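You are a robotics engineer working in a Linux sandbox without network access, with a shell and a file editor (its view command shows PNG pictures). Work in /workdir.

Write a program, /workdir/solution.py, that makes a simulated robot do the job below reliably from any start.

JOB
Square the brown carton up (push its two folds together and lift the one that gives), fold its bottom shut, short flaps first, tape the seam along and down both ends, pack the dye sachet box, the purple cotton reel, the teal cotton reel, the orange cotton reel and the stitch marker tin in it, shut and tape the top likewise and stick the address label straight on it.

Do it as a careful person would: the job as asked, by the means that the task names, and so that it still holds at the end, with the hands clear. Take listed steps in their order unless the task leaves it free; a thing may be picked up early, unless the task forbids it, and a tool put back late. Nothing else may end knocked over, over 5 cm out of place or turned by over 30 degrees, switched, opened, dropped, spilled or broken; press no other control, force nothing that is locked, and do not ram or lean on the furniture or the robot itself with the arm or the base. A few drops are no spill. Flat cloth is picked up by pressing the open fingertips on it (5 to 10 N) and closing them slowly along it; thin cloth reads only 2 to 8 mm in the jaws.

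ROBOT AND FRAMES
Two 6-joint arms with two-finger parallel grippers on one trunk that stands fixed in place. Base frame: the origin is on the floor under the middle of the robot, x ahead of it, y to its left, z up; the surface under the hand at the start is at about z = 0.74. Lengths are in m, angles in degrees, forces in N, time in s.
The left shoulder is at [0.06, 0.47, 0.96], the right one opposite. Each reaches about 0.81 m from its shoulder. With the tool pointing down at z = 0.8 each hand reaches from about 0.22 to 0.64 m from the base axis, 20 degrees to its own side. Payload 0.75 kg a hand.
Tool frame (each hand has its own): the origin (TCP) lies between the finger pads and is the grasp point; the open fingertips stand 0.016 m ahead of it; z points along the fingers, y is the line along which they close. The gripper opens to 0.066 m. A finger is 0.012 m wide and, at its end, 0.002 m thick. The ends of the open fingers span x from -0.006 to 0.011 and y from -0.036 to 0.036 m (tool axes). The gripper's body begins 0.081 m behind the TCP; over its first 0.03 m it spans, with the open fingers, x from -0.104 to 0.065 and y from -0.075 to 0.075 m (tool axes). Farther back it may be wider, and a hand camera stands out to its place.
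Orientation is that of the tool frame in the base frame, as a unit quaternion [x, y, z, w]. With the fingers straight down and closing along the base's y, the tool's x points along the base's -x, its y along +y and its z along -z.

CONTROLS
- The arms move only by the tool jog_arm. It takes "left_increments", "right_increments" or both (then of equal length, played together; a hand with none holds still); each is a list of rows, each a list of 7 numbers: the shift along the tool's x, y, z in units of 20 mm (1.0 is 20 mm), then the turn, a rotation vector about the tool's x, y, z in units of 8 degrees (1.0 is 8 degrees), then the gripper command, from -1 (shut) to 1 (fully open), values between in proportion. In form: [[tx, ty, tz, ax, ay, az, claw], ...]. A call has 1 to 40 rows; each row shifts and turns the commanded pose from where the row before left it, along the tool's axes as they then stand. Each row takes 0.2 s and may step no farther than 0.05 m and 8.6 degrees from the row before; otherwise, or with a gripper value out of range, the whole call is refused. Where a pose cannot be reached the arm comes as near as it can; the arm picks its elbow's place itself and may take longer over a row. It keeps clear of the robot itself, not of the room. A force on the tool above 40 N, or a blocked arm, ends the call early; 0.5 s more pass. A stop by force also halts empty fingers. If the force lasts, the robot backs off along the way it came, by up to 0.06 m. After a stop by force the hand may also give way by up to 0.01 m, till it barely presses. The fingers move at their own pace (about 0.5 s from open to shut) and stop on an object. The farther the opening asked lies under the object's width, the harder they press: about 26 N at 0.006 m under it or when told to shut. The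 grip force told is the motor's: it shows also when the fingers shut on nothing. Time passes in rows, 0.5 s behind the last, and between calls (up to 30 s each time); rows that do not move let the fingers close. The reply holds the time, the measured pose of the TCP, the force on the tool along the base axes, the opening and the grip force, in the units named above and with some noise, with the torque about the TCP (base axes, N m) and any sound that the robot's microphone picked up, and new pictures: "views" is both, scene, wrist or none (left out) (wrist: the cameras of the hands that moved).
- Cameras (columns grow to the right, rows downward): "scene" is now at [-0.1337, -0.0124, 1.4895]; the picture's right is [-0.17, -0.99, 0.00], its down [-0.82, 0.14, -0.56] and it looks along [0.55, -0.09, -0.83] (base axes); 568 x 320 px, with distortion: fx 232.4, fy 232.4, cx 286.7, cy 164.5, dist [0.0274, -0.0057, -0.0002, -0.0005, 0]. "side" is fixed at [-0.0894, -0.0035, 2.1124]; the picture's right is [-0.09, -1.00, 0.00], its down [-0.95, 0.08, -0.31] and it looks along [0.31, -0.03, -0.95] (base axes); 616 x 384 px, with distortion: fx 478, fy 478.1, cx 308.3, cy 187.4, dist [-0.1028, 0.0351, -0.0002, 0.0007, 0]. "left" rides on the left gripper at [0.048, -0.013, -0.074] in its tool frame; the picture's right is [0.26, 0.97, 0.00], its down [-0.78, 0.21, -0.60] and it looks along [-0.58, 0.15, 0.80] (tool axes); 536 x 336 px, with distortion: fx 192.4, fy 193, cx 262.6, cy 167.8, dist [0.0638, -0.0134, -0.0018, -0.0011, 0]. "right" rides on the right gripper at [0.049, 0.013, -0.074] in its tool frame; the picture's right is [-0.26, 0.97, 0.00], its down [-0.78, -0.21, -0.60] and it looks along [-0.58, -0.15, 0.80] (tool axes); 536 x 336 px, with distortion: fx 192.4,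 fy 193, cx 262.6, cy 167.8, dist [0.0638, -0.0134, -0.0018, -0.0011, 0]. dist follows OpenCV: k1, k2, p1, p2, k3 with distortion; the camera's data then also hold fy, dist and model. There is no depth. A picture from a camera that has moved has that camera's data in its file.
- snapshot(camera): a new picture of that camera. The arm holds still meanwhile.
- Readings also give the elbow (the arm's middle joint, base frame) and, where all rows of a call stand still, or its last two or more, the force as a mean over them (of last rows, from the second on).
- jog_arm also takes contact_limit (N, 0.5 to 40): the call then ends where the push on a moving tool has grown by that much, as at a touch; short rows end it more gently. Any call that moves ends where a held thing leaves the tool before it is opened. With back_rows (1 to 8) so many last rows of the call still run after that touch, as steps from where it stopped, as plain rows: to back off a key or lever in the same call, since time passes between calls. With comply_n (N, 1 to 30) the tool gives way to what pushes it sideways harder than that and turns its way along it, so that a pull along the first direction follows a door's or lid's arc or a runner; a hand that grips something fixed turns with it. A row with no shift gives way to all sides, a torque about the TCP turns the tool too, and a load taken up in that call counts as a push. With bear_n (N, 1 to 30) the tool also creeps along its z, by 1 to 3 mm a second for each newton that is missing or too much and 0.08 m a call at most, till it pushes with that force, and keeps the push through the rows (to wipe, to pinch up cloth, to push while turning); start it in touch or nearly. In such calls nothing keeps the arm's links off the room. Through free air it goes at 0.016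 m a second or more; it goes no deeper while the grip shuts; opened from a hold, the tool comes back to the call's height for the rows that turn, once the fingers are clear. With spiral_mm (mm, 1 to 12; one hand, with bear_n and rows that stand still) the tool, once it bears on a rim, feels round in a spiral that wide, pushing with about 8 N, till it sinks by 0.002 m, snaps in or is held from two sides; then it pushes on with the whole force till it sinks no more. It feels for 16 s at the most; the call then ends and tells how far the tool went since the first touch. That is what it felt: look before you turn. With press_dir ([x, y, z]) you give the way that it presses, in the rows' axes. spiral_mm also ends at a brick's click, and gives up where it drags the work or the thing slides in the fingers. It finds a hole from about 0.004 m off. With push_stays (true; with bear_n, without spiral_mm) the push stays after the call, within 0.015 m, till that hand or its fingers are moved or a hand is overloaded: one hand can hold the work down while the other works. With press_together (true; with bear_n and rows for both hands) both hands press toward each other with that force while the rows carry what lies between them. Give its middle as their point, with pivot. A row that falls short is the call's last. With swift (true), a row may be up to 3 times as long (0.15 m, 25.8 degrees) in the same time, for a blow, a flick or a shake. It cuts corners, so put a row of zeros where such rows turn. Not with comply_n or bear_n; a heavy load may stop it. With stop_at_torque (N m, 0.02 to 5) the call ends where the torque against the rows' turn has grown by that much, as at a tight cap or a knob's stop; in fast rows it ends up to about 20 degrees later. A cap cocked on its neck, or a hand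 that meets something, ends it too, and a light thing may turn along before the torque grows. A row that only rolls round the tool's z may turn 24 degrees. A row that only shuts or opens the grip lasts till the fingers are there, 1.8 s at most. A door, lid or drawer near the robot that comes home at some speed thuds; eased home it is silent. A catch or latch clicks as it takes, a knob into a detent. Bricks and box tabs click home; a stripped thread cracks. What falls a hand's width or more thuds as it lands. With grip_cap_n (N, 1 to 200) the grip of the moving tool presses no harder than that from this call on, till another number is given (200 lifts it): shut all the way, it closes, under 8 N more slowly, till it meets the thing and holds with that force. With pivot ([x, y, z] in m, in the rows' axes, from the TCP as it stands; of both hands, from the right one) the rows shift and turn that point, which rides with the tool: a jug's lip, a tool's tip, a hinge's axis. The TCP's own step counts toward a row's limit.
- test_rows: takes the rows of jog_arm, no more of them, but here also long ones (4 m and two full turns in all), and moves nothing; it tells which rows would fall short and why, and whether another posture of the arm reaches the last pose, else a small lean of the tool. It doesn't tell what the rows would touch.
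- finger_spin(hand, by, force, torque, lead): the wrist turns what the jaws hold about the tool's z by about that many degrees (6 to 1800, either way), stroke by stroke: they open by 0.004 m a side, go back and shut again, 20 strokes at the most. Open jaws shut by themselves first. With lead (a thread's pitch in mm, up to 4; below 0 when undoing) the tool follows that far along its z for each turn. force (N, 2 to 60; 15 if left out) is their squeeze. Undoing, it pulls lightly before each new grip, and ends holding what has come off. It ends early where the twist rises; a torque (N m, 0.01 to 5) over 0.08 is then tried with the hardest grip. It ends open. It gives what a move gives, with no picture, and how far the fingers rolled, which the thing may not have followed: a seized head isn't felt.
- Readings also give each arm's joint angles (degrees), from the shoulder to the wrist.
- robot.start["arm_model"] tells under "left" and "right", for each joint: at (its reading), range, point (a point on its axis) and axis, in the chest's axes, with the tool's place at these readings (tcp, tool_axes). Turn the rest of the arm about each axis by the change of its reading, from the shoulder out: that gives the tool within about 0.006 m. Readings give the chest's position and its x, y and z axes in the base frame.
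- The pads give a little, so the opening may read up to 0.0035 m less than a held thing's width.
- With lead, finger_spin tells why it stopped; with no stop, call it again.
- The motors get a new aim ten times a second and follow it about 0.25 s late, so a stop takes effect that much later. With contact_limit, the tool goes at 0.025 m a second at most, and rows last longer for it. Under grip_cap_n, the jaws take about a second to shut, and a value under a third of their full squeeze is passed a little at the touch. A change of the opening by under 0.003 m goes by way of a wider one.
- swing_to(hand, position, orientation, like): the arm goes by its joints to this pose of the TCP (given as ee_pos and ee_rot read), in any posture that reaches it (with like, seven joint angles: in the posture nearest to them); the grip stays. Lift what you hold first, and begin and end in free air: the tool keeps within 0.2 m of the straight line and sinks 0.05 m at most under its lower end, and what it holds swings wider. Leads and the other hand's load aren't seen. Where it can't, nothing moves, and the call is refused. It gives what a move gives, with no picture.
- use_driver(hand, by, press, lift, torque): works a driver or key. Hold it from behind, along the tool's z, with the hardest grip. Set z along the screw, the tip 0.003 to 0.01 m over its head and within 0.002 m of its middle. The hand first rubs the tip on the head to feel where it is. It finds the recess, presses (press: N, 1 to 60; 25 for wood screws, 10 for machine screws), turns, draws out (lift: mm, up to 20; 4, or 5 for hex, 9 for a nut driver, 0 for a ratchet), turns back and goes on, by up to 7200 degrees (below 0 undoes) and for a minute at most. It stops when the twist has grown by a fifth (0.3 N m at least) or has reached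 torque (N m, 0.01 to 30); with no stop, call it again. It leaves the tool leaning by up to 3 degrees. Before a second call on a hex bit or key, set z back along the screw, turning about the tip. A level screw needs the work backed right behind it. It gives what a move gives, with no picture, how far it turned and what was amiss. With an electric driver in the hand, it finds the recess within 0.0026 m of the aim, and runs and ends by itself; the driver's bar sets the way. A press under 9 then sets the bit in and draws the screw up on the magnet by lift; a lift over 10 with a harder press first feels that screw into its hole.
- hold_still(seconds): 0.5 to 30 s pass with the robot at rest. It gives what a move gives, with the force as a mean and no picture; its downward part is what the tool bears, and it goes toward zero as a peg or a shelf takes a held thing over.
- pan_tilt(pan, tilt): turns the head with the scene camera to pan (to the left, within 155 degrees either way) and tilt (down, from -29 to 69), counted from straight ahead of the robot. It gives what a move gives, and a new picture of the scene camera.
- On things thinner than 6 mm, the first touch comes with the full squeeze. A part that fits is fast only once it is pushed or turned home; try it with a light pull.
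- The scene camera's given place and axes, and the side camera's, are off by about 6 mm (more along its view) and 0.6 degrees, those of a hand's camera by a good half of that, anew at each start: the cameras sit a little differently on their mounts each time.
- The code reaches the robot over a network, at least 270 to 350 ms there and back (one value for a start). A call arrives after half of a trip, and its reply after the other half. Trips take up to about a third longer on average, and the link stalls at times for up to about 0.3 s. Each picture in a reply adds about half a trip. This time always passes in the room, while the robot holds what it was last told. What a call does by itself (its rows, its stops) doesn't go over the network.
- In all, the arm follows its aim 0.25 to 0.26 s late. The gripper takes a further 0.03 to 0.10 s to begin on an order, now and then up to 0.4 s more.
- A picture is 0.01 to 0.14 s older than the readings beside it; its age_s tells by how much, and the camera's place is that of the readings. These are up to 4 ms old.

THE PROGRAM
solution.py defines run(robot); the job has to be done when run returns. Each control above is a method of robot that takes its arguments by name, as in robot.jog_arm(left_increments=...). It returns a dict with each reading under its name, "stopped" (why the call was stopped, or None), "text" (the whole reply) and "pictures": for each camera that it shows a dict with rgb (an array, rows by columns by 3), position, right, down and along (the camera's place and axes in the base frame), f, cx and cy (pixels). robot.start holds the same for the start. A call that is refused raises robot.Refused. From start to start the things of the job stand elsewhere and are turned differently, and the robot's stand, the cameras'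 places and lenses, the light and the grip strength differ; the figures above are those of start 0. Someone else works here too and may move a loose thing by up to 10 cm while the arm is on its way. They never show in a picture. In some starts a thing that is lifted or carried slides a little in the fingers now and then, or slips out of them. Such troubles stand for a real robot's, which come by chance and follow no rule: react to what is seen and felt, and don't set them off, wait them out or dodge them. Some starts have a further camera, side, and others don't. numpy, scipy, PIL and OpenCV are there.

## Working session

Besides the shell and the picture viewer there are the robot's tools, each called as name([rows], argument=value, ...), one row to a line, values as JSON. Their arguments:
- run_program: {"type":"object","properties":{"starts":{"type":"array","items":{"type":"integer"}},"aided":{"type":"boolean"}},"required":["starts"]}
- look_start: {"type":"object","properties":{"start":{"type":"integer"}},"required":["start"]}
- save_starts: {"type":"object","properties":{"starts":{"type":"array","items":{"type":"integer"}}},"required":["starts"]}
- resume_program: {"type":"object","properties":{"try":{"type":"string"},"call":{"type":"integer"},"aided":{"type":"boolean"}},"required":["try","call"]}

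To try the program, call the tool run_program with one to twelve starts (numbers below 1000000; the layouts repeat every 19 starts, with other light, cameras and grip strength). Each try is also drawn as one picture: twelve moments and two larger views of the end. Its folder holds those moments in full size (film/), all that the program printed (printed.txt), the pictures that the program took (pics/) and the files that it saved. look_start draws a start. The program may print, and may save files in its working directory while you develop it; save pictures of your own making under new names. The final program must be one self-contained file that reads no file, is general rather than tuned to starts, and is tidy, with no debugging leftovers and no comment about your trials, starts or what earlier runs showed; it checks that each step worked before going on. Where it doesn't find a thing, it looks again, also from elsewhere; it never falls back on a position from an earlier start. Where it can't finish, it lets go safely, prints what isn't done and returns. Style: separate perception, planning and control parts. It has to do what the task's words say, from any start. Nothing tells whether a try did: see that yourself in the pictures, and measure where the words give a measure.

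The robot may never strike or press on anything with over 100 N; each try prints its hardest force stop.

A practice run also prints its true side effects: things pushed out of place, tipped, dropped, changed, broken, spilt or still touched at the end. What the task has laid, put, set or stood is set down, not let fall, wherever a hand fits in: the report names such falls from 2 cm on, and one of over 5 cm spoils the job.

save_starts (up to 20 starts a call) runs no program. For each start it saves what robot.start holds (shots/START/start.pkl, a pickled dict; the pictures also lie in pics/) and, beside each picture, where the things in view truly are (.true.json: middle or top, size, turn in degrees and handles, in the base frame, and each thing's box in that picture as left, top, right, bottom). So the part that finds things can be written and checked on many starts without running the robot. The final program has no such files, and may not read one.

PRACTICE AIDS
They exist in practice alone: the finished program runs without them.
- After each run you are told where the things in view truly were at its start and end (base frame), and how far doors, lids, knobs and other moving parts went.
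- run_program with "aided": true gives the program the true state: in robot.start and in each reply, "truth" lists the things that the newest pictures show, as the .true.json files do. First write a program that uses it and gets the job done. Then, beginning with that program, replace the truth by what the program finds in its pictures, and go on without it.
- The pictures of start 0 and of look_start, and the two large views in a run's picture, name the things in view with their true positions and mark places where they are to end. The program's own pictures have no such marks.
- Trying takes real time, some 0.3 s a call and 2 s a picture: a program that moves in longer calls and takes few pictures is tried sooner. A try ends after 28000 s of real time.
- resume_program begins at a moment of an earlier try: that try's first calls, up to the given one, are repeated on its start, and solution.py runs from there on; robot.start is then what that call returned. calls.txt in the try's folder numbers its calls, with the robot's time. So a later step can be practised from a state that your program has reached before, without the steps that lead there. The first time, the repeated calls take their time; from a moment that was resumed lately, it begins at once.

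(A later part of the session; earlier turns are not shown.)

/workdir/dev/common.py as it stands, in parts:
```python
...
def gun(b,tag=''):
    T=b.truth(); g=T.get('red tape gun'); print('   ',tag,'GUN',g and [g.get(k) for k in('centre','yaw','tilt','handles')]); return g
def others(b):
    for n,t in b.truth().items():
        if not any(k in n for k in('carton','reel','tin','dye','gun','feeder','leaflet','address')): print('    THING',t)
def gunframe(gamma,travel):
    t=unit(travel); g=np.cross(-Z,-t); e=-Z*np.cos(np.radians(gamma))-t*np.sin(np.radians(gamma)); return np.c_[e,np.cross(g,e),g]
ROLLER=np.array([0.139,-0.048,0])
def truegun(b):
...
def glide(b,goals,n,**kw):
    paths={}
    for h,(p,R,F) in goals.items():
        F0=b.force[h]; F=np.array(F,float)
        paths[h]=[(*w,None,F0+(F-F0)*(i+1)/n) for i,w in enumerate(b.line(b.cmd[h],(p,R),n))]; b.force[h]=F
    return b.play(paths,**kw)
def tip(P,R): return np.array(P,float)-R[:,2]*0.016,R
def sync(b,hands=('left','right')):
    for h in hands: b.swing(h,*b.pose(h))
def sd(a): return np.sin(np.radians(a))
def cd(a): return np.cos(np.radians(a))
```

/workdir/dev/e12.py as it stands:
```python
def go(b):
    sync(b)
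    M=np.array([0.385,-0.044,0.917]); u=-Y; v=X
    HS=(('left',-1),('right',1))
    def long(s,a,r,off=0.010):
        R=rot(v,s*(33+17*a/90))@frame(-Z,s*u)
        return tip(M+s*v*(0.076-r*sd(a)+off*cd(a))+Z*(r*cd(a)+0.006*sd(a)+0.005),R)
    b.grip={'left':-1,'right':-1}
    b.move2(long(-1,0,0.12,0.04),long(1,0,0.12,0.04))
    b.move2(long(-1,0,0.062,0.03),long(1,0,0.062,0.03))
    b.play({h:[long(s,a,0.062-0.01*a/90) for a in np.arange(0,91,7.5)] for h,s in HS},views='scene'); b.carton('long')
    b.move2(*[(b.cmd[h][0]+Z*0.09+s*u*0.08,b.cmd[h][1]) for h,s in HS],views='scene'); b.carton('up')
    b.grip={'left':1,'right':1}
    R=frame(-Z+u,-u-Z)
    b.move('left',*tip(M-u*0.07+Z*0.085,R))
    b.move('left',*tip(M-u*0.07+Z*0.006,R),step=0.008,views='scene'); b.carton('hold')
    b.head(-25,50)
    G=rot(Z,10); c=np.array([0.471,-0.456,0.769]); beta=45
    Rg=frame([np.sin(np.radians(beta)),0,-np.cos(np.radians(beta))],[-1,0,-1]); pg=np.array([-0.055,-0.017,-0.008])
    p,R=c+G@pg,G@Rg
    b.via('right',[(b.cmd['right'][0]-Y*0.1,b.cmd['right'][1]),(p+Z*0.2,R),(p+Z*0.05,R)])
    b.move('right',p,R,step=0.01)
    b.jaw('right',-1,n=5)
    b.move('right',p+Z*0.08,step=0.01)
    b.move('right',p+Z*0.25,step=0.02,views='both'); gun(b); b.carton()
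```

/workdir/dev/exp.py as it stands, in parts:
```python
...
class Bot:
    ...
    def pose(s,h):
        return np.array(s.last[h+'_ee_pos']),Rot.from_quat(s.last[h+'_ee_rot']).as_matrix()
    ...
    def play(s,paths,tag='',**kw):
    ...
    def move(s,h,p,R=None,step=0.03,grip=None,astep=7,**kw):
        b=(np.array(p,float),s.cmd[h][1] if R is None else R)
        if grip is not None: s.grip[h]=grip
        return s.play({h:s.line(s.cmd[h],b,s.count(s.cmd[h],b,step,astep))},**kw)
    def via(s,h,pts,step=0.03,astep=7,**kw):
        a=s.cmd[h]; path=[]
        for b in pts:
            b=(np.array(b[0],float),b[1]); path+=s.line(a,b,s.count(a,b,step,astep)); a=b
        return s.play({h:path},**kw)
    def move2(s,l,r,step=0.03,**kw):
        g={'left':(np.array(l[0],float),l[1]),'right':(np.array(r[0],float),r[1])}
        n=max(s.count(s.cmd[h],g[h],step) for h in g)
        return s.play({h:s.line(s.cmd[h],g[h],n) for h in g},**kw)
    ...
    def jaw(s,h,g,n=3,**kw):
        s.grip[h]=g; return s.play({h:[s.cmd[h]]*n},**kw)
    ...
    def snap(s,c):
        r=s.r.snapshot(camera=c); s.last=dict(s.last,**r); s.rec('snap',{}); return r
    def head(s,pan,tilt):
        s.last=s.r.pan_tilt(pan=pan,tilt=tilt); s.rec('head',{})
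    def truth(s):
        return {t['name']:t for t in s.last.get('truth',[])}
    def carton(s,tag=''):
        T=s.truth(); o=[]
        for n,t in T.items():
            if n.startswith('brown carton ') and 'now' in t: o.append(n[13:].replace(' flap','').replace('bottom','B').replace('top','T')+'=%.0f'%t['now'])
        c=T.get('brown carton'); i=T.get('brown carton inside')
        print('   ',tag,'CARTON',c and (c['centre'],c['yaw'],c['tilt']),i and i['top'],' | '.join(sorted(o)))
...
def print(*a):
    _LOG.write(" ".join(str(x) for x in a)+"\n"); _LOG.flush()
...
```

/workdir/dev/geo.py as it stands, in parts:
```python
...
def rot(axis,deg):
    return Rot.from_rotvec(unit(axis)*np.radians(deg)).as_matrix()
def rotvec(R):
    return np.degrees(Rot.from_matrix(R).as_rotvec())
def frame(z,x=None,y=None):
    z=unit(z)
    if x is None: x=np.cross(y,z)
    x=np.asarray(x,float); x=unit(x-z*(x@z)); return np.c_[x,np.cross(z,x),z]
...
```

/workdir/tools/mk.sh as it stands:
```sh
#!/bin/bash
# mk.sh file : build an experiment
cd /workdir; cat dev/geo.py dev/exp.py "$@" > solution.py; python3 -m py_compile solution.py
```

View /workdir/view/a.png

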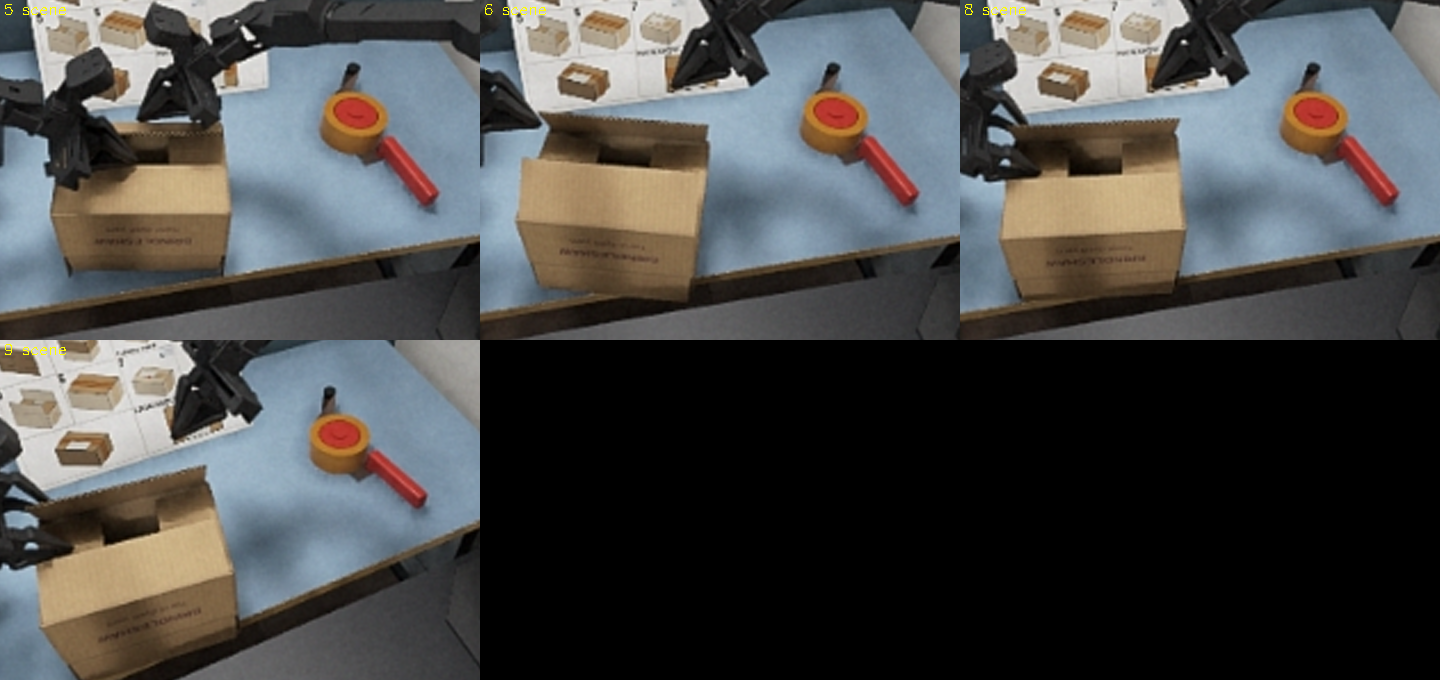

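```bash
cd /workdir && python3 - <<'E'
s=open('dev/e12.py').read()
a=s.index("    b.play({h:[long(s,a,0.062"); e=s.index("    b.head(-25,50)")
s=s[:a]+"""    def row(s,a,k=1):
        r=0.062-0.007*a/90; F=k*0.011*min(a,8+0.39*a)/r
        return (*long(s,a,r),None,-F*(s*v*cd(a)+Z*sd(a)))
    for lo,hi in((0,30),(35,60),(65,85)):
        b.play({h:[row(s,a) for a in np.arange(lo,hi+1,5)] for h,s in HS},views='scene'); b.carton('long')
    b.play({h:[row(s,a,max(0,(a-45)/40)) for a in np.arange(80,24,-7)] for h,s in HS},views='scene'); b.carton('rel')
    b.move2(*[(b.cmd[h][0]+Z*0.05+s*u*0.10,b.cmd[h][1]) for h,s in HS],views='scene'); b.carton('up')
    T=b.truth(); i=T.get('brown carton inside'); M=np.array(i['top']); M[2]=0.917; u=rot(Z,i['yaw'])@X; v=np.cross(Z,u)
    b.grip={'left':1,'right':1}
    R=frame(-Z+u,-u-Z)
    b.move('left',*tip(M-u*0.07+Z*0.085,R))
    glide(b,{'left':(*tip(M-u*0.07+Z*0.008,R),-Z*15)},10,views='scene'); b.carton('hold')
"""+s[e:]
open('dev/e12.py','w').write(s)
E
tools/mk.sh dev/common.py dev/e12.py
```

```text
(no output)
```

resume_program(try="023_start15", call=37, aided=true)

```text
start 15: the program ran to its end; ended at 120 s after 17 calls; force stops 0; side effects: yarn carton is still touched; yarn carton left bottom is still touched; yarn carton front bottom is still touched; yarn gun is still touched; picture: runs/026_start15/film.png
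truly, at the start (base frame, m): brown carton middle [0.442, -0.045, 0.742], turned -90.0 degrees; dye sachet box middle [0.449, 0.183, 0.755], turned 10.0 degrees; brown carton inside top [0.397, -0.045, 0.818], turned -90.0 degrees; purple cotton reel middle [0.362, 0.306, 0.761], turned -159.0 degrees; teal cotton reel middle [0.337, 0.23, 0.761], turned -80.0 degrees; orange cotton reel middle [0.479, 0.308, 0.761], turned -128.0 degrees; stitch marker tin middle [0.38, 0.399, 0.753], turned 77.0 degrees; address label middle [0.562, 0.23, 0.815], turned -90.0 degrees; brown carton left bottom flap middle [0.357, -0.01, 0.748], turned to 0.0 degrees (shut 90.0, open 0.0); brown carton front bottom flap middle [0.353, -0.045, 0.742], turned to 0.0 degrees (shut 90.0, open 0.0); brown carton left wall middle [0.442, -0.01, 0.748], turned to 2.0 degrees (shut 90.0, open 0.0); brown carton back bottom flap middle [0.353, -0.195, 0.751], turned to 0.0 degrees (shut 90.0, open 0.0); brown carton left top flap middle [0.527, -0.01, 0.748], turned to 0.0 degrees (shut 90.0, open 0.0); brown carton back wall middle [0.442, -0.195, 0.751], turned to 178.0 degrees (shut 90.0, open 0.0); brown carton front top flap middle [0.531, -0.045, 0.742], turned to 0.0 degrees (shut 90.0, open 0.0); brown carton back top flap middle [0.531, -0.195, 0.751], turned to 0.0 degrees (shut 90.0, open 0.0)
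truly, at the end (base frame, m): brown carton middle [0.301, 0.004, 0.866], turned -122.0 degrees; dye sachet box middle [0.448, 0.206, 0.755], turned 10.0 degrees; brown carton inside top [0.366, -0.036, 0.911], turned -122.0 degrees; purple cotton reel middle [0.362, 0.306, 0.761], turned -159.0 degrees; teal cotton reel middle [0.337, 0.23, 0.761], turned -80.0 degrees; orange cotton reel middle [0.479, 0.308, 0.761], turned -128.0 degrees; stitch marker tin middle [0.38, 0.399, 0.753], turned 77.0 degrees; address label middle [0.562, 0.23, 0.815], turned -90.0 degrees; brown carton left bottom flap middle [0.404, 0.025, 0.908], turned to 97.1 degrees (shut 90.0, open 0.0); red tape gun middle [0.455, -0.448, 0.996], turned 17.0 degrees; brown carton front bottom flap middle [0.321, -0.008, 0.947], turned to 37.7 degrees (shut 90.0, open 0.0); brown carton left wall middle [0.425, 0.057, 0.866], turned to 88.6 degrees (shut 90.0, open 0.0); brown carton back bottom flap middle [0.423, -0.076, 0.955], turned to 11.9 degrees (shut 90.0, open 0.0); brown carton back wall middle [0.43, -0.08, 0.866], turned to 91.4 degrees (shut 90.0, open 0.0); brown carton right bottom flap middle [0.327, -0.101, 0.909], turned to 96.6 degrees (shut 90.0, open 0.0); brown carton front top flap middle [0.299, 0.005, 0.778], turned to -3.6 degrees (shut 90.0, open 0.0)
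truly, parts that move: brown carton left bottom flap turns from 90 (shut) to 0 (open) degrees: 0 at the start, 0 to 97.1 on the way, 97.1 at the end; brown carton front bottom flap turns from 90 (shut) to 0 (open) degrees: 0 at the start, -0.5 to 79.7 on the way, 37.7 at the end; brown carton left wall turns from 90 (shut) to 0 (open) degrees: 2 at the start, 2 to 92.4 on the way, 88.6 at the end; brown carton back bottom flap turns from 90 (shut) to 0 (open) degrees: 0 at the start, 0 to 20.3 on the way, 11.9 at the end; brown carton left top flap turns from 90 (shut) to 0 (open) degrees: 0 at the start, 0 to 0 on the way, 0 at the end; brown carton back wall turns from 90 (shut) to 0 (open) degrees: 178 at the start, 87.6 to 178 on the way, 91.4 at the end; brown carton front top flap turns from 90 (shut) to 0 (open) degrees: 0 at the start, -3.8 to 0 on the way, -3.6 at the end; brown carton back top flap turns from 90 (shut) to 0 (open) degrees: 0 at the start, -2.4 to 6.5 on the way, 1.1 at the end
```

```bash
cd /workdir && python3 tools/last.py - 5 12 scene,side,left,right | cut -c1-220
```

```text
/workdir/runs/026_start15
5  t=89.7 l at [ 0.3211 -0.0363  0.9798] e [-9.1 -2.3 -9.4] r [ 1.   1.2 -0.8] F [-5.5, 2.4, 7.8] o 0.0 g 19.1
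5  t=89.7 r at [ 0.4463 -0.0598  0.9765] e [  6.5  -5.8 -12.7] r [-1.1  0.7 -0.7] F [15.9, 7.7, 4.6] o 0.0 g 14.3
    long CARTON ([0.303, -0.038, 0.866], -101.0, 90) [0.379, -0.052, 0.911] back B=20 | back T=0 | back wall=88 | front B=25 | left B=97 | left wall=92 | right B=97 | right wall=92
6  t=92.1 l at [ 0.3493 -0.0302  0.9493] e [ -4.4   2.6 -18. ] r [ 1.9  1.1 -0.2] F [-2.3, 0.5, 6.3] o 0.0 g 18.8
6  t=92.1 r at [ 0.4251 -0.0662  0.9592] e [  8.8 -11.   -8.1] r [-0.9  0.1 -1.2] F [8.1, -0.3, 5.7] o 0.0 g 14.1
    long CARTON ([0.277, -0.026, 0.866], -104.0, 90) [0.352, -0.045, 0.911] back B=20 | back T=-2 | back wall=89 | front B=80 | left B=97 | left wall=91 | right B=97 | right wall=91
7  t=94.1 l at [ 0.3667 -0.0315  0.9511] e [3.4 0.4 7.8] r [-0.5 -2.9 -1.4] F [-2.0, 2.1, 23.8] o 0.0 g 19.1
7  t=94.1 r at [ 0.4187 -0.0622  0.9521] e [12.  -6.1  8.8] r [ 1.   5.2 -6.2] F [6.7, 0.0, 29.7] o 0.0 g 15.1
    long CARTON ([0.273, 0.004, 0.866], -116.0, 90) [0.342, -0.029, 0.911] back B=19 | back T=6 | back wall=88 | front B=56 | left B=97 | left wall=92 | right B=97 | right wall=92
8  t=96.8 l at [ 0.331  -0.0332  0.9713] e [ -0.1   0.8 -17.3] r [ 1.8  0.8 -0. ] F [1.4, -2.5, -5.3] o 0.0 g 19.2
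8  t=96.8 r at [ 0.4375 -0.0564  0.9769] e [ -1.4  -2.4 -11.7] r [-0.9  0.8  0. ] F [-9.7, -7.6, -2.1] o 0.0 g 14.2
    rel CARTON ([0.266, 0.008, 0.866], -115.0, 90) [0.335, -0.025, 0.911] back B=12 | back T=1 | back wall=89 | front B=38 | left B=97 | left wall=91 | right B=97 | right wall=91
9  t=98.6 l at [0.33   0.0661 1.0242] e [ -1.1   0.1 -14.4] r [ 1.4  0.8 -0. ] F [6.9, -8.2, 0.6] o 0.0 g 19.0
9  t=98.6 r at [ 0.4376 -0.1549  1.026 ] e [ -1.3  -0.9 -12.6] r [-1.1  1.5 -0.2] F [9.7, 6.1, -0.9] o 0.0 g 14.9
    up CARTON ([0.266, 0.008, 0.866], -115.0, 90) [0.335, -0.025, 0.911] back B=12 | back wall=89 | front B=38 | left B=97 | left T=0 | left wall=91 | right B=97 | right wall=91
10  t=100.4 l at [0.3701 0.0498 1.0031] e [  0.7   1.1 -10.2] r [ 1.   0.7 -0. ] F [-8.3, 5.1, 0.0]
11  t=103.2 l at [0.3686 0.0512 0.9293] e [-0.8  2.5 -7. ] r [1.1 2.9 2. ] F [1.4, -0.4, 21.2]
    hold CARTON ([0.301, 0.004, 0.866], -122.0, 90) [0.366, -0.036, 0.911] back B=12 | back wall=91 | front B=38 | front T=-4 | left B=97 | left T=0 | left wall=89 | right B=97
```

View /workdir/view/a.png

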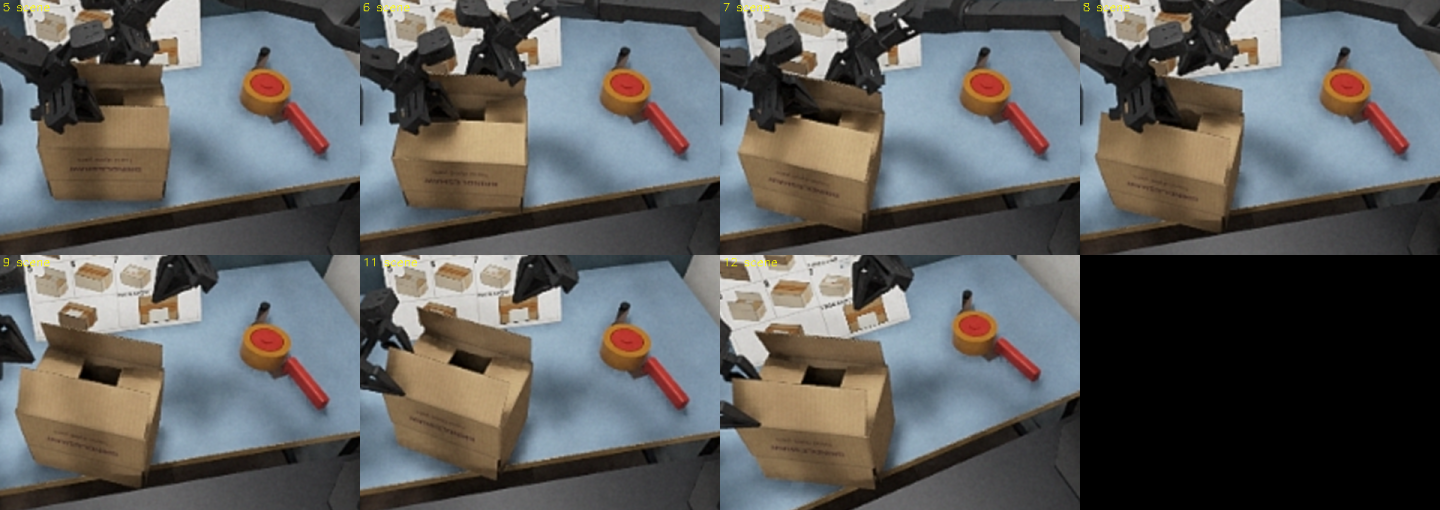

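```bash
cd /workdir
sed -n 30,37p runs/023_start15/calls.txt
cat > dev/e12.py <<'E'
def go(b):
    b.grip={'left':-1,'right':-1}
    sync(b)
    HS=(('left',-1),('right',1))
    M0=np.array([0.386,-0.046,0.917]); M=np.array([0.36,-0.06,0.917])
    P0={h:b.pose(h) for h,s in HS}
    def car(h,t,dz):
        Q=rot(Z,60*t); return M0+(M-M0)*t+Q@(P0[h][0]-M0)+Z*dz,Q@P0[h][1]
    b.play({h:[car(h,0,0.012),car(h,0,0.022)]+[car(h,t,0.022) for t in np.linspace(0,1,16)]+[car(h,1,0.014),car(h,1,0.006)] for h,s in HS},views='scene'); b.carton('turned')
    b.play({h:[(*b.cmd[h],g) for g in(0,0.5,0.5)] for h,s in HS})
    b.move2(*[(b.cmd[h][0]+Z*0.06,b.cmd[h][1]) for h,s in HS],views='scene'); b.carton('up')
    i=b.truth()['brown carton inside']; M=np.array(i['top']); M[2]=0.917; u=rot(Z,i['yaw'])@X; v=np.cross(Z,u)
    def long(s,a,r,off=0.008):
        R=rot(u,-s*-50)@frame(-Z,-s*v)
        R=frame(-Z*cd(50)+s*v*sd(50),-s*v*cd(50)-Z*sd(50))
        return tip(M-s*v*(0.076-r*sd(a)+off*cd(a))+Z*(r*cd(a)+0.006*sd(a)+0.008),R)
    b.grip={'left':1,'right':1}
    b.move2((b.cmd['left'][0]+np.array([-0.05,0.06,0.05]),rot(X,-20)@b.cmd['left'][1]),(b.cmd['right'][0]+np.array([0.02,-0.08,0.05]),rot(X,20)@b.cmd['right'][1]))
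    b.move2(long(-1,0,0.11,0.05),long(1,0,0.11,0.05))
    b.move2(long(-1,0,0.058,0.03),long(1,0,0.058,0.03),views='scene'); b.carton('pre')
    def row(s,a,k=1):
        r=0.058-0.003*a/90; F=k*0.008*min(a,8+0.39*a)/r
        return (*long(s,a,r),None,F*(s*v*cd(a)-Z*sd(a)))
    for lo,hi in((0,30),(35,60),(65,90)):
        b.play({h:[row(s,a) for a in np.arange(lo,hi+1,5)] for h,s in HS},views='scene'); b.carton('long')
    b.play({h:[row(s,a,max(0,(a-45)/40)) for a in np.arange(83,10,-7)] for h,s in HS},views='scene'); b.carton('rel')
    b.move2(*[(b.cmd[h][0]+Z*0.03-s*v*0.07,b.cmd[h][1]) for h,s in HS],views='scene'); b.carton('up')
E
tools/mk.sh dev/common.py dev/e12.py
```

```text
30 62.7 s swing_to
31 63.8 s swing_to
32 67.3 s jog_arm
33 71.1 s jog_arm
34 74.2 s jog_arm
35 76.9 s jog_arm
36 78.7 s jog_arm
37 80.3 s jog_arm
```

resume_program(try="023_start15", call=34, aided=true)

```text
start 15: the program ran to its end; ended at 107 s after 13 calls; force stops 0; side effects: none; picture: runs/027_start15/film.png
truly, at the start (base frame, m): brown carton middle [0.442, -0.045, 0.742], turned -90.0 degrees; dye sachet box middle [0.449, 0.183, 0.755], turned 10.0 degrees; brown carton inside top [0.397, -0.045, 0.818], turned -90.0 degrees; purple cotton reel middle [0.362, 0.306, 0.761], turned -159.0 degrees; teal cotton reel middle [0.337, 0.23, 0.761], turned -80.0 degrees; orange cotton reel middle [0.479, 0.308, 0.761], turned -128.0 degrees; stitch marker tin middle [0.38, 0.399, 0.753], turned 77.0 degrees; address label middle [0.562, 0.23, 0.815], turned -90.0 degrees; brown carton left bottom flap middle [0.357, -0.01, 0.748], turned to 0.0 degrees (shut 90.0, open 0.0); brown carton front bottom flap middle [0.353, -0.045, 0.742],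 turned to 0.0 degrees (shut 90.0, open 0.0); brown carton left wall middle [0.442, -0.01, 0.748], turned to 2.0 degrees (shut 90.0, open 0.0); brown carton back bottom flap middle [0.353, -0.195, 0.751], turned to 0.0 degrees (shut 90.0, open 0.0); brown carton left top flap middle [0.527, -0.01, 0.748], turned to 0.0 degrees (shut 90.0, open 0.0); brown carton back wall middle [0.442, -0.195, 0.751], turned to 178.0 degrees (shut 90.0, open 0.0); brown carton front top flap middle [0.531, -0.045, 0.742], turned to 0.0 degrees (shut 90.0, open 0.0); brown carton back top flap middle [0.531, -0.195, 0.751], turned to 0.0 degrees (shut 90.0, open 0.0)
truly, at the end (base frame, m): brown carton middle [0.322, -0.122, 0.866], turned -31.0 degrees; dye sachet box middle [0.448, 0.206, 0.755], turned 10.0 degrees; brown carton inside top [0.361, -0.056, 0.911], turned -31.0 degrees; purple cotton reel middle [0.362, 0.306, 0.761], turned -159.0 degrees; teal cotton reel middle [0.337, 0.23, 0.761], turned -80.0 degrees; orange cotton reel middle [0.479, 0.308, 0.761], turned -128.0 degrees; stitch marker tin middle [0.38, 0.399, 0.753], turned 77.0 degrees; address label middle [0.562, 0.23, 0.815], turned -90.0 degrees; brown carton back bottom flap middle [0.392, -0.018, 0.943], turned to 47.1 degrees (shut 90.0, open 0.0); brown carton front bottom flap middle [0.336, -0.098, 0.943], turned to 46.7 degrees (shut 90.0, open 0.0); brown carton back wall middle [0.406, 0.006, 0.866], turned to 92.7 degrees (shut 90.0, open 0.0); brown carton right bottom flap middle [0.429, -0.095, 0.904], turned to 104.4 degrees (shut 90.0, open 0.0); brown carton left bottom flap middle [0.299, -0.021, 0.904], turned to 104.4 degrees (shut 90.0, open 0.0); brown carton right wall middle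 [0.46, -0.115, 0.866], turned to 87.3 degrees (shut 90.0, open 0.0); brown carton left wall middle [0.268, -0.001, 0.866], turned to 87.3 degrees (shut 90.0, open 0.0); brown carton back top flap middle [0.406, 0.005, 0.778], turned to 1.6 degrees (shut 90.0, open 0.0)
truly, parts that move: brown carton left bottom flap turns from 90 (shut) to 0 (open) degrees: 0 at the start, 0 to 172 on the way, 104.4 at the end; brown carton front bottom flap turns from 90 (shut) to 0 (open) degrees: 0 at the start, -1.1 to 90.7 on the way, 46.7 at the end; brown carton left wall turns from 90 (shut) to 0 (open) degrees: 2 at the start, 2 to 93.4 on the way, 87.3 at the end; brown carton back bottom flap turns from 90 (shut) to 0 (open) degrees: 0 at the start, 0 to 90.7 on the way, 47.1 at the end; brown carton left top flap turns from 90 (shut) to 0 (open) degrees: 0 at the start, 0 to 0 on the way, 0 at the end; brown carton back wall turns from 90 (shut) to 0 (open) degrees: 178 at the start, 86.6 to 178 on the way, 92.7 at the end; brown carton front top flap turns from 90 (shut) to 0 (open) degrees: 0 at the start, -0.9 to 0.3 on the way, -0.8 at the end; brown carton back top flap turns from 90 (shut) to 0 (open) degrees: 0 at the start, 0 to 1.6 on the way, 1.6 at the end
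```

```bash
cd /workdir && python3 tools/last.py - 3 20 scene,side,left,right | cut -c1-200
```

```text
/workdir/runs/027_start15
3  t=81.6 l at [ 0.2637 -0.0031  0.9005] e [-3.9  2.  -6.5] r [0.8 0.6 0.2] F [2.6, -8.1, 12.3] o 0.0067 g 19.4
3  t=81.6 r at [ 0.452  -0.1088  0.9024] e [-1.7  1.1 -4.7] r [-0.1  0.9 -0.4] F [3.1, 4.5, 13.6] o 0.0067 g 15.7
    turned CARTON ([0.319, -0.126, 0.866], -33.0, 90) [0.36, -0.062, 0.911] back B=0 | back wall=87 | left B=172 | left T=0 | left wall=93 | right B=172 | right T=-0 | right wall=93
4  t=84.5 l at [ 0.2644 -0.0029  0.9013] e [-3.2  2.2 -5.7] r [0.9 0.6 0.3] F [-3.5, 8.6, -2.0] o 0.0502 g 0.4
4  t=84.5 r at [ 0.4499 -0.1086  0.8971] e [ -3.8   1.3 -10. ] r [-0.6  1.1  0.2] F [-1.2, 0.0, 2.9] o 0.0502 g 0.3
5  t=85.9 l at [ 0.2654 -0.0053  0.9538] e [ -2.2  -0.2 -13.2] r [ 1.1  0.8 -0.2] F [-1.8, 2.4, -4.1] o 0.05 g 0.1
5  t=85.9 r at [ 0.4514 -0.1083  0.9505] e [ -2.3   1.6 -16.6] r [-1.2  1.6  0. ] F [1.4, 2.2, -3.9] o 0.05 g 0.1
    up CARTON ([0.318, -0.126, 0.866], -32.0, 90) [0.359, -0.061, 0.911] back B=0 | back wall=90 | front B=-1 | left B=105 | left wall=90 | right B=105 | right T=-0 | right wall=90
6  t=87.7 l at [0.2165 0.0549 1.0058] e [ -1.1   0.  -11.2] r [1.6 0.6 0.1] F [4.3, -10.8, 1.7]
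6  t=87.7 r at [ 0.4735 -0.1911  1.0026] e [ -0.2  -1.2 -14.5] r [-1.2  1.2 -0.4] F [11.9, 5.4, 1.1]
7  t=93.7 l at [0.4336 0.0567 1.0343] e [  1.3   0.5 -11. ] r [1.1 0.8 0.3] F [-13.1, 7.0, -2.1]
7  t=93.7 r at [ 0.2846 -0.18    1.038 ] e [-1.1 -1.8 -7.3] r [-0.9  0.7  0.2] F [5.7, 4.9, 1.8]
8  t=95.2 l at [0.4186 0.0399 0.9766] e [ -3.1   0.6 -16.7] r [ 1.1  1.2 -0.2] F [4.0, -3.0, 3.1]
8  t=95.2 r at [ 0.2933 -0.1625  0.9848] e [-3.  -1.2 -8.5] r [-0.9  0.9  0. ] F [1.1, -2.2, 2.9]
    pre CARTON ([0.318, -0.126, 0.866], -32.0, 90) [0.359, -0.061, 0.911] back B=0 | back T=1 | back wall=90 | front B=-1 | left B=104 | left wall=90 | right B=104 | right wall=90
9  t=97.6 l at [0.4053 0.0045 0.9797] e [11.   8.9 -7.9] r [0.7 0.5 1.3] F [-2.2, 10.1, 5.9]
9  t=97.6 r at [ 0.3232 -0.1194  0.981 ] e [-0.5 -1.8 -6.6] r [-0.8  0.6 -0.3] F [-6.3, -9.2, 4.9]
    long CARTON ([0.322, -0.122, 0.866], -31.0, 90) [0.361, -0.056, 0.911] back B=15 | back wall=93 | front B=22 | front T=-0 | left B=104 | left wall=87 | right B=104 | right wall=87
10  t=99.8 l at [ 0.3924 -0.0175  0.9615] e [10.2  6.4 -7. ] r [-0.3  0.2  0.9] F [5.3, 0.8, 10.5]
10  t=99.8 r at [ 0.3362 -0.0992  0.9635] e [ 0.4 -1.1 -5. ] r [-0.5  0.6 -0.2] F [-5.8, -9.2, 5.9]
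    long CARTON ([0.322, -0.121, 0.866], -31.0, 90) [0.362, -0.056, 0.911] back B=50 | back wall=93 | front B=55 | front T=-1 | left B=104 | left wall=87 | right B=104 | right wall=87
11  t=102.0 l at [ 0.3738 -0.0335  0.9336] e [-2.8 -0.7 -7.7] r [-0.1  0.  -1. ] F [0.1, -0.5, 11.9]
11  t=102.0 r at [ 0.3409 -0.0889  0.938 ] e [-0.5  0.3 -3.3] r [ 0.2  1.2 -1.2] F [1.6, -1.3, 8.0]
    long CARTON ([0.322, -0.122, 0.866], -31.0, 90) [0.362, -0.056, 0.911] back B=91 | back wall=92 | front B=91 | front T=-1 | left B=104 | left wall=88 | right B=104 | right wall=88
12  t=105.2 l at [0.4051 0.0098 0.9749] e [  2.1   0.3 -17.8] r [1.3 0.8 0.1] F [14.5, -11.6, -1.5]
12  t=105.2 r at [ 0.3131 -0.1324  0.9835] e [-1.9 -0.9 -9.2] r [-1.   0.9  0.3] F [5.3, 7.0, -2.8]
    rel CARTON ([0.322, -0.122, 0.866], -31.0, 90) [0.361, -0.056, 0.911] back B=47 | back T=2 | back wall=93 | front B=47 | left B=104 | left wall=87 | right B=104 | right wall=87
13  t=106.8 l at [0.4437 0.0699 1.004 ] e [  3.6   1.1 -18.7] r [1.3 1.4 0.1] F [2.6, -2.5, -5.3]
13  t=106.8 r at [ 0.2786 -0.1923  1.017 ] e [ 0.7 -1.5 -5.7] r [-0.7  0.8 -0.1] F [4.6, 5.8, 0.0]
    up CARTON ([0.322, -0.122, 0.866], -31.0, 90) [0.361, -0.056, 0.911] back B=47 | back T=2 | back wall=93 | front B=47 | left B=104 | left wall=87 | right B=104 | right wall=87
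```

View /workdir/view/a.png

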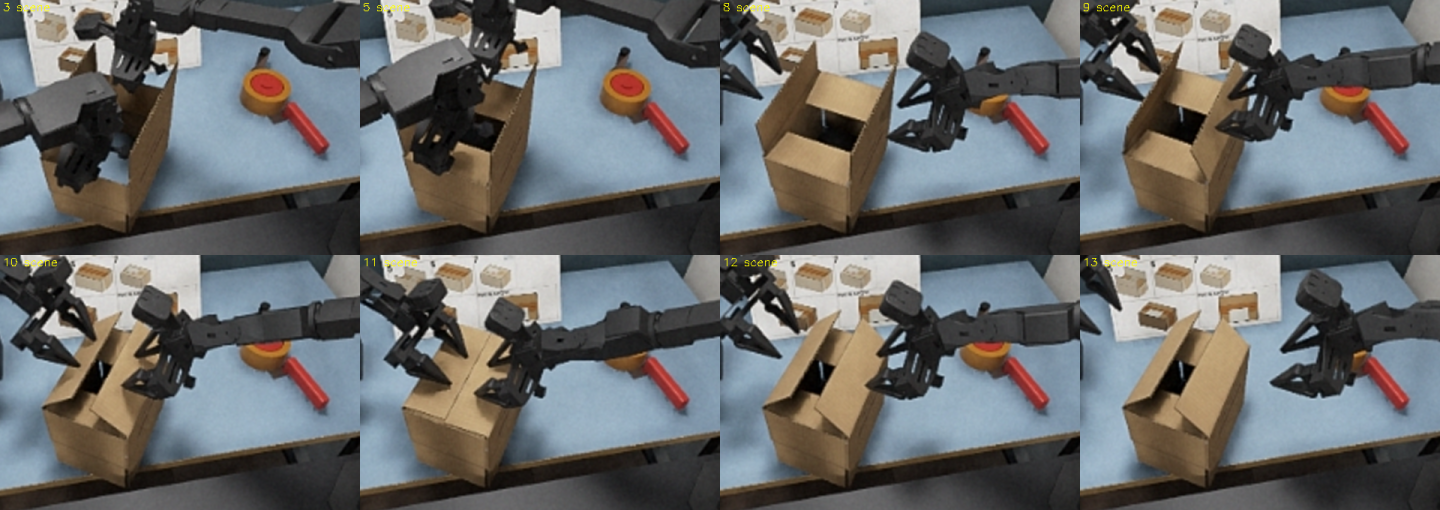

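```bash
cd /workdir
cat > dev/e13.py <<'E'
def go(b):
    sync(b)
    M=np.array([0.361,-0.056,0.917]); u=rot(Z,-31)@X; v=np.cross(Z,u)
    b.grip={'left':1,'right':1}
    R=frame(-Z+u,-u-Z)
    b.via('left',[(b.cmd['left'][0]+Z*0.03,b.cmd['left'][1]),tip(M-u*0.075+Z*0.095,R)])
    b.move('left',*tip(M-u*0.075+Z*0.06,R),views='both')
    glide(b,{'left':(*tip(M-u*0.075+Z*0.008,R),-Z*18)},10,views='both'); b.carton('hold')
    b.head(-20,48)
    G=rot(Z,10); c=np.array([0.471,-0.456,0.769]); beta=45
    Rg=frame([np.sin(np.radians(beta)),0,-np.cos(np.radians(beta))],[-1,0,-1]); pg=np.array([-0.055,-0.017,-0.008])
    p,R=c+G@pg,G@Rg
    b.via('right',[(p+Z*0.2,R),(p+Z*0.05,R)])
    b.move('right',p,R,step=0.01)
    b.jaw('right',-1,n=5)
    b.move('right',p+Z*0.08,step=0.01)
    b.move('right',p+Z*0.25,step=0.02,views='both'); gun(b); b.carton()
    b.Rg=Rg; c,G=truegun(b); p,R=b.pose('right'); Rg=G.T@R; pg=G.T@(p-c); print('Rg',Rg.tolist(),'pg',pg.tolist())
    def at(r,gamma):
        G=gunframe(gamma,-u); return np.array(r)-G@ROLLER+G@pg,G@Rg
    b.via('right',[at(M+u*0.16-v*0.1+Z*0.08,30),at(M+u*0.16+Z*0.03,0)],astep=5,views='both'); gun(b); b.snap('left'); b.snap('side')
E
tools/mk.sh dev/common.py dev/e13.py; tail -1 runs/027_start15/calls.txt
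```

```text
47 106.8 s jog_arm
```

resume_program(try="027_start15", call=47, aided=true)

```text
start 15: the program ran to its end; ended at 142 s after 14 calls; force stops 0; side effects: yarn carton back bottom is still touched; yarn carton front bottom is still touched; yarn gun is still touched; picture: runs/028_start15/film.png
truly, at the start (base frame, m): brown carton middle [0.442, -0.045, 0.742], turned -90.0 degrees; dye sachet box middle [0.449, 0.183, 0.755], turned 10.0 degrees; brown carton inside top [0.397, -0.045, 0.818], turned -90.0 degrees; purple cotton reel middle [0.362, 0.306, 0.761], turned -159.0 degrees; teal cotton reel middle [0.337, 0.23, 0.761], turned -80.0 degrees; orange cotton reel middle [0.479, 0.308, 0.761], turned -128.0 degrees; stitch marker tin middle [0.38, 0.399, 0.753], turned 77.0 degrees; address label middle [0.562, 0.23, 0.815], turned -90.0 degrees; brown carton left bottom flap middle [0.357, -0.01, 0.748], turned to 0.0 degrees (shut 90.0, open 0.0); brown carton front bottom flap middle [0.353, -0.045, 0.742], turned to 0.0 degrees (shut 90.0, open 0.0); brown carton left wall middle [0.442, -0.01, 0.748], turned to 2.0 degrees (shut 90.0, open 0.0); brown carton back bottom flap middle [0.353, -0.195, 0.751], turned to 0.0 degrees (shut 90.0, open 0.0); brown carton left top flap middle [0.527, -0.01, 0.748], turned to 0.0 degrees (shut 90.0, open 0.0); brown carton back wall middle [0.442, -0.195, 0.751], turned to 178.0 degrees (shut 90.0, open 0.0); brown carton front top flap middle [0.531, -0.045, 0.742], turned to 0.0 degrees (shut 90.0, open 0.0); brown carton back top flap middle [0.531, -0.195, 0.751], turned to 0.0 degrees (shut 90.0, open 0.0)
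truly, at the end (base frame, m): brown carton middle [0.319, -0.123, 0.866], turned -32.0 degrees; dye sachet box middle [0.448, 0.206, 0.755], turned 10.0 degrees; brown carton inside top [0.36, -0.058, 0.911], turned -32.0 degrees; purple cotton reel middle [0.362, 0.306, 0.761], turned -159.0 degrees; teal cotton reel middle [0.337, 0.23, 0.761], turned -80.0 degrees; orange cotton reel middle [0.479, 0.308, 0.761], turned -128.0 degrees; stitch marker tin middle [0.38, 0.399, 0.753], turned 77.0 degrees; address label middle [0.562, 0.23, 0.815], turned -90.0 degrees; brown carton left bottom flap middle [0.298, -0.021, 0.904], turned to 104.3 degrees (shut 90.0, open 0.0); brown carton left wall middle [0.268, 0.0, 0.866], turned to 87.3 degrees (shut 90.0, open 0.0); red tape gun middle [0.531, -0.169, 1.067], turned -136.0 degrees; brown carton front bottom flap middle [0.339, -0.091, 0.917], turned to 90.7 degrees (shut 90.0, open 0.0); brown carton back bottom flap middle [0.386, -0.029, 0.917], turned to 90.7 degrees (shut 90.0, open 0.0); brown carton back wall middle [0.406, 0.004, 0.866], turned to 92.7 degrees (shut 90.0, open 0.0); brown carton left top flap middle [0.268, 0.0, 0.781], turned to 0.0 degrees (shut 90.0, open 0.0); brown carton right bottom flap middle [0.427, -0.098, 0.904], turned to 104.4 degrees (shut 90.0, open 0.0)
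truly, parts that move: brown carton left bottom flap turns from 90 (shut) to 0 (open) degrees: 0 at the start, 0 to 172 on the way, 104.3 at the end; brown carton front bottom flap turns from 90 (shut) to 0 (open) degrees: 0 at the start, -1.1 to 90.7 on the way, 90.7 at the end; brown carton left wall turns from 90 (shut) to 0 (open) degrees: 2 at the start, 2 to 93.4 on the way, 87.3 at the end; brown carton back bottom flap turns from 90 (shut) to 0 (open) degrees: 0 at the start, 0 to 90.7 on the way, 90.7 at the end; brown carton left top flap turns from 90 (shut) to 0 (open) degrees: 0 at the start, 0 to 0 on the way, 0 at the end; brown carton back wall turns from 90 (shut) to 0 (open) degrees: 178 at the start, 86.6 to 178 on the way, 92.7 at the end; brown carton front top flap turns from 90 (shut) to 0 (open) degrees: 0 at the start, -0.9 to 2.9 on the way, 2.9 at the end; brown carton back top flap turns from 90 (shut) to 0 (open) degrees: 0 at the start, 0 to 1.6 on the way, 1.6 at the end
```

```bash
cd /workdir && python3 tools/last.py - 3 20 scene,side,left | cut -c1-300
```

```text
/workdir/runs/028_start15
3  t=112.9 l at [ 0.285  -0.0115  1.0125] e [ -2.    0.  -10.8] r [1.1 0.7 0. ] F [-1.5, 9.2, -0.6]
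4  t=114.1 l at [ 0.2853 -0.011   0.9774] e [ -1.7   0.5 -10.9] r [0.9 0.5 0.1] F [0.3, 0.0, 4.2]
5  t=117.2 l at [ 0.283  -0.0107  0.9364] e [-4.   0.8  0.1] r [ 0.6 -0.3 -0.3] F [-4.7, 1.4, 30.3]
    hold CARTON ([0.319, -0.122, 0.866], -32.0, 90) [0.36, -0.057, 0.911] back B=91 | back wall=93 | front B=91 | front T=3 | left B=104 | left T=0 | left wall=87 | right B=104
7  t=123.4 r at [ 0.4144 -0.4812  0.805 ] e [-5.4  1.1 -6. ] r [0.1 1.  0.3] F [3.0, -0.2, 3.9]
8  t=125.4 r at [ 0.4183 -0.4825  0.7575] e [-1.5 -0.2 -3.5] r [0.7 0.7 0.2] F [-3.1, 1.5, 6.3]
9  t=127.9 r at [ 0.4204 -0.4839  0.7579] e [ 0.6 -1.6 -3.1] r [0.5 0.6 0. ] F [-1.3, -0.4, 5.2] o 0.0227 g 26.3
10  t=130.3 r at [ 0.4103 -0.4819  0.8287] e [ -9.5   0.4 -12.3] r [-0.   2.4  0.4] F [1.1, -1.7, -13.1] o 0.0224 g 26.1
11  t=132.9 r at [ 0.4141 -0.4818  0.9975] e [ -5.7   0.5 -13.5] r [-0.1  2.   0.6] F [2.6, -0.4, -9.3] o 0.0224 g 25.7
     GUN [[0.454, -0.447, 0.996], 18.0, 8, [[0.371, -0.491, 1.008]]]
     CARTON ([0.319, -0.123, 0.866], -32.0, 90) [0.36, -0.058, 0.911] back B=91 | back wall=93 | front B=91 | left B=104 | left T=0 | left wall=87 | right B=104
Rg [[-0.626190796078813, 0.11978309449308593, 0.7704135883925223], [0.06526009711975254, 0.992712893864163, -0.10130266570905004], [-0.7769338495844437, -0.013157531284382866, -0.629444733666426]] pg [-0.048303341498868314, -0.021
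12  t=140.5 r at [ 0.5241 -0.1507  1.1168] e [  0.8  -2.3 -17.5] r [-1.5  1.8 -0.3] F [-14.0, -6.5, -11.4] o 0.0224 g 26.3
     GUN [[0.531, -0.17, 1.066], -134.0, 84, [[0.523, -0.153, 1.159]]]
```

View /workdir/view/a.png

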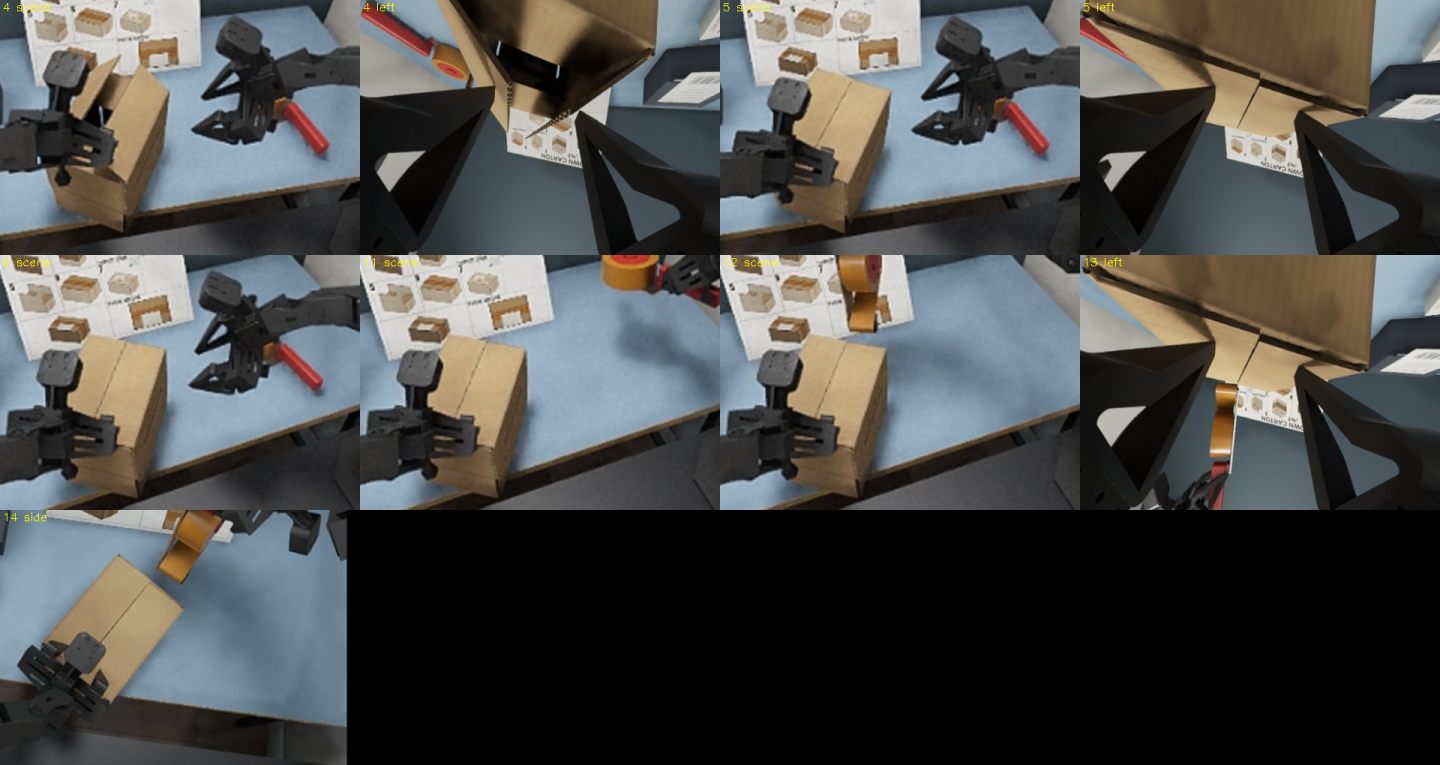

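```bash
cd /workdir
cat > dev/e14.py <<'E'
def go(b):
    b.grip['right']=-1
    sync(b,('right',))
    M=np.array([0.360,-0.058,0.919]); u=rot(Z,-32)@X; v=np.cross(Z,u)
    b.Rg=frame([sd(45),0,-cd(45)],[-1,0,-1]); b.snap('right')
    c,G=truegun(b); p,R=b.pose('right'); Rg=G.T@R; pg=G.T@(p-c); print('Rg',rotvec(Rg@b.Rg.T),'pg',pg)
    def at(a,z,gamma=0):
        G=gunframe(gamma,-u); return M+u*a+Z*(z+0.014)-G@ROLLER+G@pg,G@Rg
    def st(tag):
        t=truegun(b)
        if t: print('    ',tag,'roller uvz',np.c_[u,v,Z].T@(t[0]+t[1]@ROLLER-M),'gamma %.1f'%np.degrees(np.arctan2(t[1][:,0]@u,-t[1][2,0])),'g',np.c_[u,v,Z].T@t[1][:,2])
        others(b); b.carton()
    def go1(tag,pts,**kw):
        b.via('right',[at(*w) for w in pts],step=0.005,astep=3,views='both',**kw); st(tag); b.snap('side')
    go1('low',[(0.15,-0.045)])
    go1('touch',[(0.115,-0.045)])
    go1('up',[(0.115,-0.005)])
    go1('corner',[(0.113,0.004),(0.10,0.005,5)])
    go1('top',[(0.04,0.005,15)])
    go1('lift',[(0.03,0.06,15)])
E
tools/mk.sh dev/common.py dev/e14.py
```

```text
(no output)
```

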